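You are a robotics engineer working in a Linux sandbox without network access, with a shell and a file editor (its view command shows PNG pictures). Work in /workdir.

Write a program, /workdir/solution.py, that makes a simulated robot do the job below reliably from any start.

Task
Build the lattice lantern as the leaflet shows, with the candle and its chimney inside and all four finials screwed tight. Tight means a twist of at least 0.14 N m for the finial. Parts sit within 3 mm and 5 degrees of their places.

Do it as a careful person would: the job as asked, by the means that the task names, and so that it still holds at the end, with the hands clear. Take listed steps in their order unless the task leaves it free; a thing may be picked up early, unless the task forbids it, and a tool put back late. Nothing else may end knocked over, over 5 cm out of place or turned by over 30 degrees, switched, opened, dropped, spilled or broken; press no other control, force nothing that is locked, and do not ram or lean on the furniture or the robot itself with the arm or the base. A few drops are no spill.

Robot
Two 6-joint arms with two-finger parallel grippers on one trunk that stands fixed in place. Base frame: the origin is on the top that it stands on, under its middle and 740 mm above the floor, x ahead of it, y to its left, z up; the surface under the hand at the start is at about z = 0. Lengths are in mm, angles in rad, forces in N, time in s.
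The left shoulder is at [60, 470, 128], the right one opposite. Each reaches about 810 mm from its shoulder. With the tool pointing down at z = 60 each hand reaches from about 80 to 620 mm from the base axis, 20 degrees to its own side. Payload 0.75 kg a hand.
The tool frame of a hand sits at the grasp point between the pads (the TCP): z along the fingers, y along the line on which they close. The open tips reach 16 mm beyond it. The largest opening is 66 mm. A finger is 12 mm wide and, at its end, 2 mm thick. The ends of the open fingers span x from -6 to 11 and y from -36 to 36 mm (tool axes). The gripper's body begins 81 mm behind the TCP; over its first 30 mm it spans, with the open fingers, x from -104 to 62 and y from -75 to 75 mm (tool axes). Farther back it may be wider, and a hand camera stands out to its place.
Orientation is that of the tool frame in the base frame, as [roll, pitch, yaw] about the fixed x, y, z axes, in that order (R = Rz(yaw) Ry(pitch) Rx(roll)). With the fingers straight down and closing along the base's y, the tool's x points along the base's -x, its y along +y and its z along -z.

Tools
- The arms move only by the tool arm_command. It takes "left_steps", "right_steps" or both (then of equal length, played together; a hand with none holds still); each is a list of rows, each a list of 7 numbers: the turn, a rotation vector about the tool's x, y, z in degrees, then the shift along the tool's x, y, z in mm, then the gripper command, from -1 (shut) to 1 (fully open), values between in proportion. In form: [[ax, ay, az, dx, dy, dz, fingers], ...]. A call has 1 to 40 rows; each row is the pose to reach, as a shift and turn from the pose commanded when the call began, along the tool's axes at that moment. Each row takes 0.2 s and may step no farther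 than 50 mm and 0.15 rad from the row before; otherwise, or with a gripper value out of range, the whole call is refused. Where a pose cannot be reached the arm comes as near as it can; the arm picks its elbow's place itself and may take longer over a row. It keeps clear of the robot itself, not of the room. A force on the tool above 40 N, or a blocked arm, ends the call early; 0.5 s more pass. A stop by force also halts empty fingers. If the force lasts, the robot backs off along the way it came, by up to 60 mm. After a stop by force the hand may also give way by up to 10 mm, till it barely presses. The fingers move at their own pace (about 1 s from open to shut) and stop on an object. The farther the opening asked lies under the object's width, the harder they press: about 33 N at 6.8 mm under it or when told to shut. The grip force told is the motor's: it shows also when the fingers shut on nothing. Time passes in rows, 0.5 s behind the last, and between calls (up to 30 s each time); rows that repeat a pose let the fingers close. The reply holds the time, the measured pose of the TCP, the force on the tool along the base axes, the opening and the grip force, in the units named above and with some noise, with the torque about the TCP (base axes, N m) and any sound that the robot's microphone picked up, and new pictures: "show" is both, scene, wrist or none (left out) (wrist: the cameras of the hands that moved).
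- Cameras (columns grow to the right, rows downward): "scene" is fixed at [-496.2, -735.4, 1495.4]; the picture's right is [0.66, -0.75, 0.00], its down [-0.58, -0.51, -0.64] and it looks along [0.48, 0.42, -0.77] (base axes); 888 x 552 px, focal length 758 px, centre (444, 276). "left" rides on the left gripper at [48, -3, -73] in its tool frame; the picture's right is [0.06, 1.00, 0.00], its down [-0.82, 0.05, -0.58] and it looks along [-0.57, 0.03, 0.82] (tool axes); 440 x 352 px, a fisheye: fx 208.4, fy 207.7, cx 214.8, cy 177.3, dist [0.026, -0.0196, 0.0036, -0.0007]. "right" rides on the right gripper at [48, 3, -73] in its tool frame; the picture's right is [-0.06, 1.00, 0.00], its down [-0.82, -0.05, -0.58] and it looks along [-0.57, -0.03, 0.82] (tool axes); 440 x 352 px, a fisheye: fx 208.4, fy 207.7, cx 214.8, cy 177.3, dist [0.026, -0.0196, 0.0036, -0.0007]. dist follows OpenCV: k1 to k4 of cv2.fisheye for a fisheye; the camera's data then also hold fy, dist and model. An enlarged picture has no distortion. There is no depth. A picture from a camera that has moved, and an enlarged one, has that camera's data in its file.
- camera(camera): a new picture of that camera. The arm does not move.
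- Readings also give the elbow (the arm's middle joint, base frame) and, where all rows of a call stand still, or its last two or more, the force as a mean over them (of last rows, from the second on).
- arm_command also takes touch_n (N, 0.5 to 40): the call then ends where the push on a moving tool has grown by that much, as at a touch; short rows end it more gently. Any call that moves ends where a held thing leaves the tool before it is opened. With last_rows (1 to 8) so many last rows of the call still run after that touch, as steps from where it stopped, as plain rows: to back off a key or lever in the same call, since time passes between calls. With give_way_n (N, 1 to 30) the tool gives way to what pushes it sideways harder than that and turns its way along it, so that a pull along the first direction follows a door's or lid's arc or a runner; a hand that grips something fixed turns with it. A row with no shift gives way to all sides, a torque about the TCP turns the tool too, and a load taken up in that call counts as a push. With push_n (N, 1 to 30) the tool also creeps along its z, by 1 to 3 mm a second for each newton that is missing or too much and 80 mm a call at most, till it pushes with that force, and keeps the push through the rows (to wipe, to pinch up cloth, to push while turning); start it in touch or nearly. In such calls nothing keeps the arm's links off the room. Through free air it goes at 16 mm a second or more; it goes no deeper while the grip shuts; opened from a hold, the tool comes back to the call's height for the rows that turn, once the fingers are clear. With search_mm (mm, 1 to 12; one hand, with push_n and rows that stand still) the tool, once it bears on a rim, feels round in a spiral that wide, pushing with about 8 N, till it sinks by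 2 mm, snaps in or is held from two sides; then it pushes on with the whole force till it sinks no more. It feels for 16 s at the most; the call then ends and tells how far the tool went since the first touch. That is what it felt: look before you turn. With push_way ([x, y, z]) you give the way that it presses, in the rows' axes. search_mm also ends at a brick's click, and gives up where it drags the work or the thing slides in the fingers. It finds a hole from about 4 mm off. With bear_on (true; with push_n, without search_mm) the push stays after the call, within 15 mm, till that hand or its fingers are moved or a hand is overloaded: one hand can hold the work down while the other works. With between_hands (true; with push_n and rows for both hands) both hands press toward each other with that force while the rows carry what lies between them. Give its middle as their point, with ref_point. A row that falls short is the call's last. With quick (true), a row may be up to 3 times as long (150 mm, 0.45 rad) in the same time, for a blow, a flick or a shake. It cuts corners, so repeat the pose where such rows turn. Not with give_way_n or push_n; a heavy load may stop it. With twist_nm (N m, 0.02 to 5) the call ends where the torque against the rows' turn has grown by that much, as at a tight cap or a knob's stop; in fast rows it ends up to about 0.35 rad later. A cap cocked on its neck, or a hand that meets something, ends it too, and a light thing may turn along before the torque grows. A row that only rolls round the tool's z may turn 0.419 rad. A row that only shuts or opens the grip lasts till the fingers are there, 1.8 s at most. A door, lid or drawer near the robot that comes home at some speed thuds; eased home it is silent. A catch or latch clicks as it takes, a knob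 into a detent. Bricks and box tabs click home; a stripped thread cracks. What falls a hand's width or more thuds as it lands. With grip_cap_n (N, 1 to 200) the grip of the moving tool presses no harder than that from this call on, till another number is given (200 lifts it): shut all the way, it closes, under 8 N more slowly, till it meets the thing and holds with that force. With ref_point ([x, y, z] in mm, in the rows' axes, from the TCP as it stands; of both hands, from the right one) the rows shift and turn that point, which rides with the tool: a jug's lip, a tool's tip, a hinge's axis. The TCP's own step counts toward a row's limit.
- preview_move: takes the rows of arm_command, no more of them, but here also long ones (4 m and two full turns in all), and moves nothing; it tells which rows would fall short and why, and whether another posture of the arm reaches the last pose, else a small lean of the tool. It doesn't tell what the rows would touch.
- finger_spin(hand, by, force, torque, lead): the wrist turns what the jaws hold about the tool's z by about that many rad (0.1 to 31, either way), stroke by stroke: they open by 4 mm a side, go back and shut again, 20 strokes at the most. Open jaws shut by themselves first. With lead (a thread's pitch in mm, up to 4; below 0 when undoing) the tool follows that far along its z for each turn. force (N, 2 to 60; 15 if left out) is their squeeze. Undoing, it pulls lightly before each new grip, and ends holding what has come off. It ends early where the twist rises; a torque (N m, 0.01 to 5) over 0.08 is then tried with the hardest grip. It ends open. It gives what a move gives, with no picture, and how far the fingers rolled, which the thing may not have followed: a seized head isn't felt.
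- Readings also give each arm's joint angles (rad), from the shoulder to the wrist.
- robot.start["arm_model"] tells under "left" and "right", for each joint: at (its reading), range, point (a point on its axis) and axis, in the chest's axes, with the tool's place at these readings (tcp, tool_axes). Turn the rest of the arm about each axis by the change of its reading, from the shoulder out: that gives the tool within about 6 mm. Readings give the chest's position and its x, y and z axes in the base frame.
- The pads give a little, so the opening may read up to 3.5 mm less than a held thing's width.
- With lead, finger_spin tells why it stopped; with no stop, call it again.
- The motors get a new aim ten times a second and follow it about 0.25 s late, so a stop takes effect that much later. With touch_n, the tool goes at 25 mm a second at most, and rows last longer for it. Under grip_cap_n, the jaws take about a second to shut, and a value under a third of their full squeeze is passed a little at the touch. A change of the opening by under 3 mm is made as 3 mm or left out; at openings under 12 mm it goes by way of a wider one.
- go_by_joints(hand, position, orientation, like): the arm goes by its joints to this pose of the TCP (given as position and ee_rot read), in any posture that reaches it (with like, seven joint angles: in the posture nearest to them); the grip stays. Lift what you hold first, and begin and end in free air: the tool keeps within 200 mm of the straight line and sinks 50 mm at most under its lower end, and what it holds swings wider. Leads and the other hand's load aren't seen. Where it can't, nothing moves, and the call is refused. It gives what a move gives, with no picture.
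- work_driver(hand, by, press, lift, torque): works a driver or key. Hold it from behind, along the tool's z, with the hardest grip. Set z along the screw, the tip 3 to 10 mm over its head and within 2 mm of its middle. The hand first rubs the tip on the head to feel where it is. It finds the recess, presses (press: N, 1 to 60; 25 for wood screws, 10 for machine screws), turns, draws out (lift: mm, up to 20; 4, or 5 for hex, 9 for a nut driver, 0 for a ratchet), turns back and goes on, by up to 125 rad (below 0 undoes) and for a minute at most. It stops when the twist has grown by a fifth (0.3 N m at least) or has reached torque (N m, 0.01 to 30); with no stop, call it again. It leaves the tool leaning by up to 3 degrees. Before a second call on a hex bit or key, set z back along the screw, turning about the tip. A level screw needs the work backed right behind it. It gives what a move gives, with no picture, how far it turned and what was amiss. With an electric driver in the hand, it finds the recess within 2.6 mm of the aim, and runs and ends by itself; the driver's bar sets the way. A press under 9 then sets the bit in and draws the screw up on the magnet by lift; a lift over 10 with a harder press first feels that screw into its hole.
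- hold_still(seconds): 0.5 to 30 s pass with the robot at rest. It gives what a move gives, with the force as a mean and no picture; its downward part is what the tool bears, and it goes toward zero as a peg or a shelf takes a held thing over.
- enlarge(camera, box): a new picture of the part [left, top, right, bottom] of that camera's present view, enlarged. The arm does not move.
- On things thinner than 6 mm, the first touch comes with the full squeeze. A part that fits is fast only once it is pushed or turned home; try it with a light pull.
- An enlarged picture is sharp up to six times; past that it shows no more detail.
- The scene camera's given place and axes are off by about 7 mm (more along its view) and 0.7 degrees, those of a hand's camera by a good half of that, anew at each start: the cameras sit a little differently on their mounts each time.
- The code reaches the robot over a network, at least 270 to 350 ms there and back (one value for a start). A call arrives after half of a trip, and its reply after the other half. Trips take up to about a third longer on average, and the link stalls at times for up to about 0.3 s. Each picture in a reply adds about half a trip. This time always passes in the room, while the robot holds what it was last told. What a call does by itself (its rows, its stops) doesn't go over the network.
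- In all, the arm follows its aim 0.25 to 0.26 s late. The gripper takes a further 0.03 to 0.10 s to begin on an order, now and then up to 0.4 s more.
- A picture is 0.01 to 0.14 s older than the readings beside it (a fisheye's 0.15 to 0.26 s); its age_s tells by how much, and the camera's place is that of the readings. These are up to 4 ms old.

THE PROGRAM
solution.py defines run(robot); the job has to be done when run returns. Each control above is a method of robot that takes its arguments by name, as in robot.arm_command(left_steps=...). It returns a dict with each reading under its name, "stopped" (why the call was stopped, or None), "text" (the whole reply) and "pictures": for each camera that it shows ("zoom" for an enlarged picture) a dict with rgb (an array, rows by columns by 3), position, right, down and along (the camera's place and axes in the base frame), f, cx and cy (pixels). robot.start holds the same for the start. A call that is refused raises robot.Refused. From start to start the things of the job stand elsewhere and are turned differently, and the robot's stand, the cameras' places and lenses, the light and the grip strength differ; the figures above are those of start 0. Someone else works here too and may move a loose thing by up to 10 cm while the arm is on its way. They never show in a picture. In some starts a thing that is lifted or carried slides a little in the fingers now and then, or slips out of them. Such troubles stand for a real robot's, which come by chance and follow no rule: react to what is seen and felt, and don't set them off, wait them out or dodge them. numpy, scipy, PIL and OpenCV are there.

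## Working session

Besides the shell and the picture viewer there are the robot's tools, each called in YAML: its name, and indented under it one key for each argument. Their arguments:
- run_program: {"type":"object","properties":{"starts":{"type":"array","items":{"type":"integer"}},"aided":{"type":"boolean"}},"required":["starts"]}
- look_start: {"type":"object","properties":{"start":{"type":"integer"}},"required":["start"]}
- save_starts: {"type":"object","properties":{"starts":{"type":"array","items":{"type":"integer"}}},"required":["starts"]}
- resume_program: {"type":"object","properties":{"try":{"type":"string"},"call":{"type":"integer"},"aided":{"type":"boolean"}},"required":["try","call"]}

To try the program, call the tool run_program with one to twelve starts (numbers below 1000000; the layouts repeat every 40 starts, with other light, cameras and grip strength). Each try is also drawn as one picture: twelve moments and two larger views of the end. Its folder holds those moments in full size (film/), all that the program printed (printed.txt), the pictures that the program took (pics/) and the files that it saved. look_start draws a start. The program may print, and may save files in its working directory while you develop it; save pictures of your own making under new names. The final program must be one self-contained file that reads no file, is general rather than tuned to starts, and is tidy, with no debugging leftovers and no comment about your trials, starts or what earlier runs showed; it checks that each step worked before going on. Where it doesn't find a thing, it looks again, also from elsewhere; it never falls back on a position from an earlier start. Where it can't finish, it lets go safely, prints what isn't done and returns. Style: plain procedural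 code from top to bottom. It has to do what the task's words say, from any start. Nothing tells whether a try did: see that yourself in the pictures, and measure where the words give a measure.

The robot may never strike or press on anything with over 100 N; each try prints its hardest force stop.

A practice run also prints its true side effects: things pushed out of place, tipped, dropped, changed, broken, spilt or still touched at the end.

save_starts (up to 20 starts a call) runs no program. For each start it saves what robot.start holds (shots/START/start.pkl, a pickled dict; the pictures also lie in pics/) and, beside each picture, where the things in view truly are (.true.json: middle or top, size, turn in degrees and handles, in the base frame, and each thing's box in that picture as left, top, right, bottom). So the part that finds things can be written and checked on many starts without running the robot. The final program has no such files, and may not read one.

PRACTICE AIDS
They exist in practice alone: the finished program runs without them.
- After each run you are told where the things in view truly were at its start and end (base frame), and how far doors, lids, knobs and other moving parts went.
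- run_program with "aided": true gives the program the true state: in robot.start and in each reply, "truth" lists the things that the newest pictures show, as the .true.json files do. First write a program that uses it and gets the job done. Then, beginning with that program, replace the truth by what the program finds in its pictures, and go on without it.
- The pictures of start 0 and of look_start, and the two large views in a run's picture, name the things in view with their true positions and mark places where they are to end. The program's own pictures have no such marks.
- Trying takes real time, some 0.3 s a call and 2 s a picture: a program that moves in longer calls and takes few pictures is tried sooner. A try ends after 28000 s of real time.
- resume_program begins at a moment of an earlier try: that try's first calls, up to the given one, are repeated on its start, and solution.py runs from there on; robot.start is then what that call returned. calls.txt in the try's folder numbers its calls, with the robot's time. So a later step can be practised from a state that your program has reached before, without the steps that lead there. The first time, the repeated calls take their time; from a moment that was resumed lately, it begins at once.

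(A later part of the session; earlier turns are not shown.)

View /tmp/ends.png

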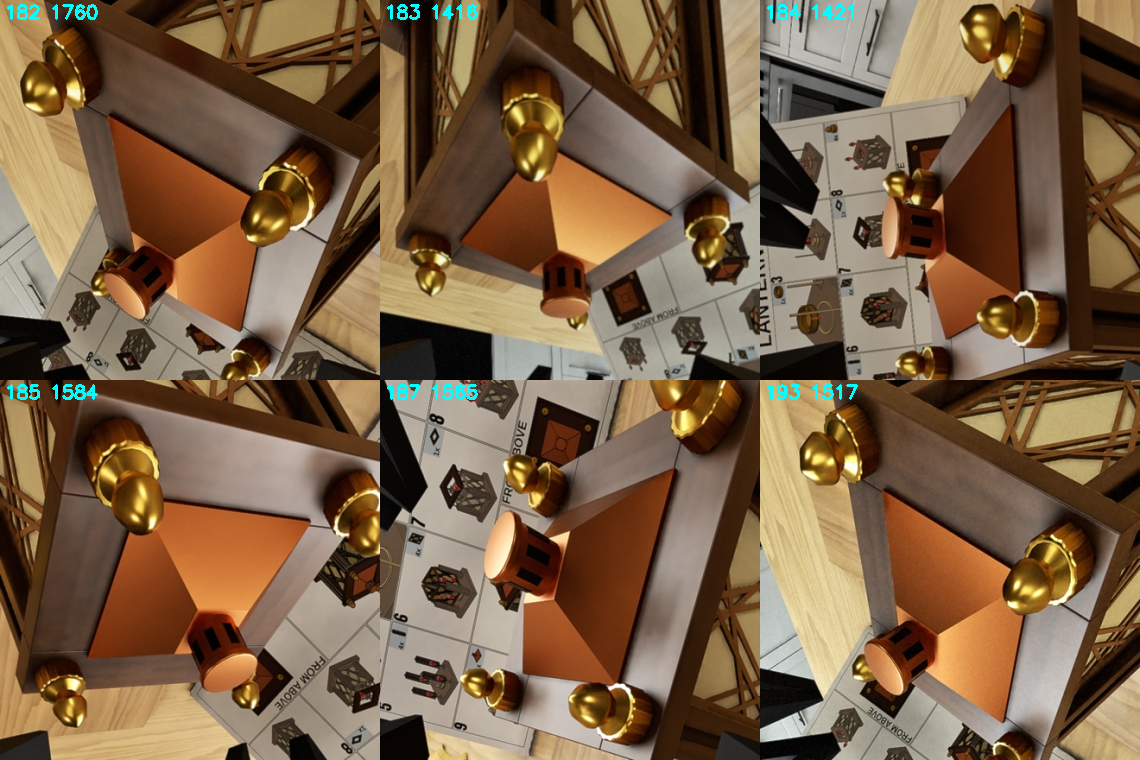

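View /tmp/ins.png

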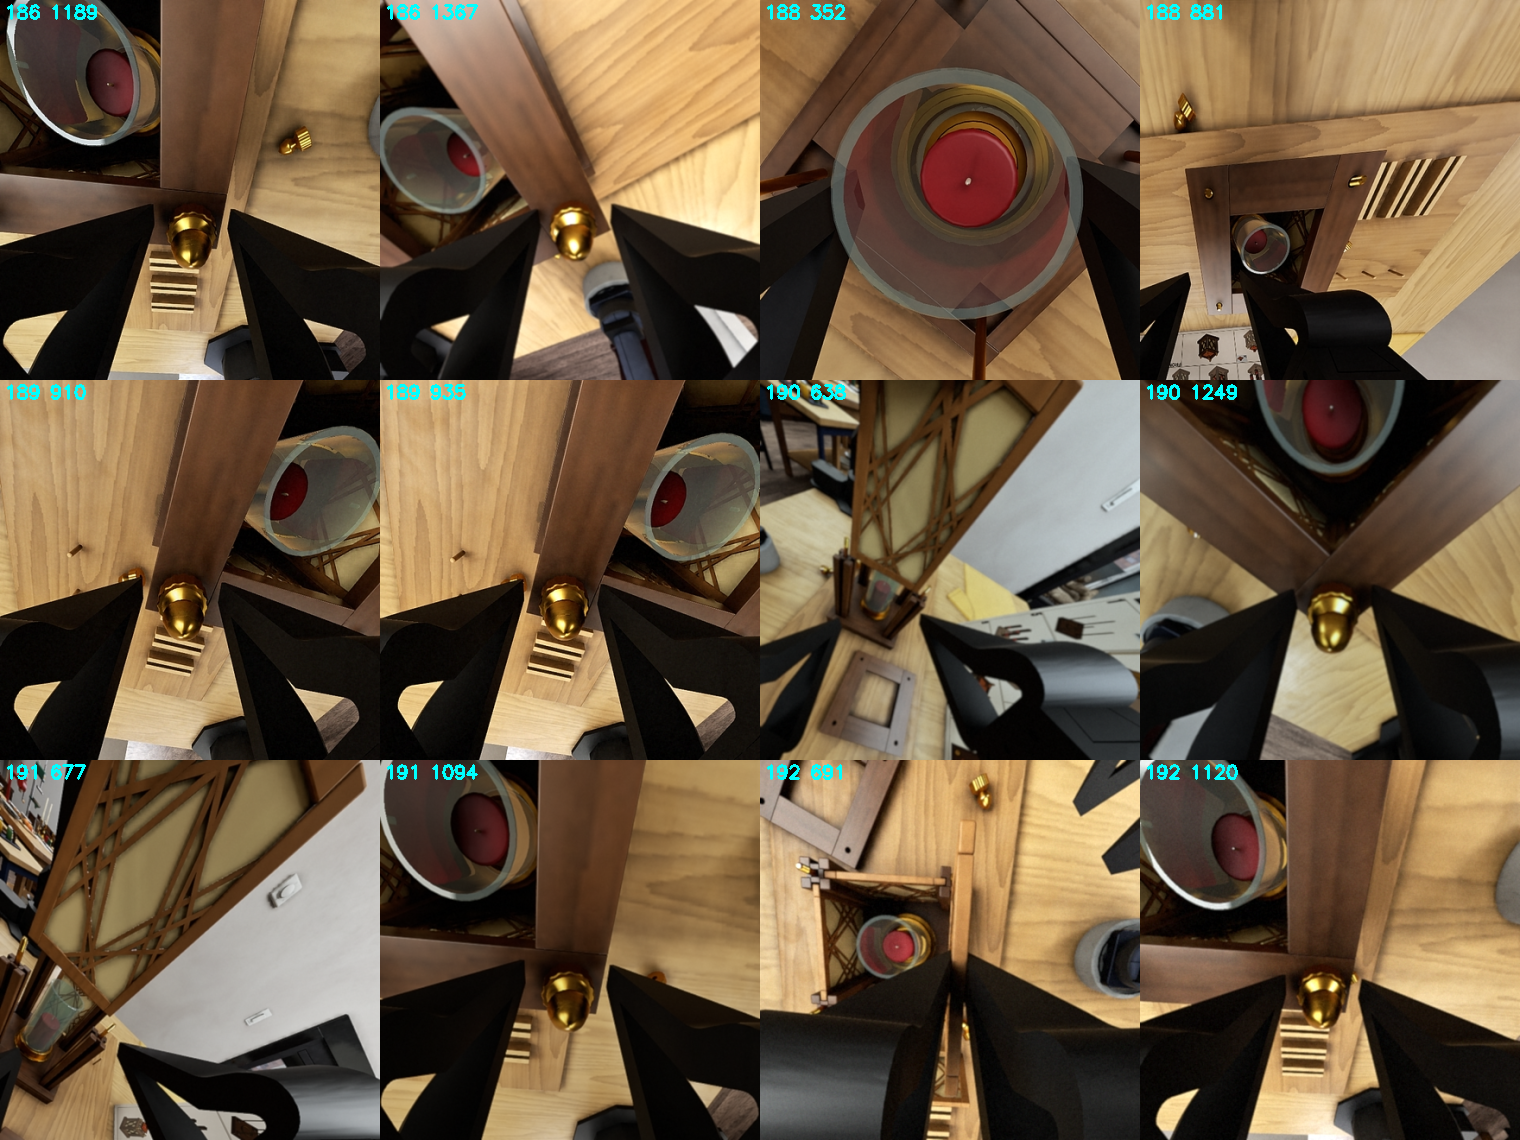

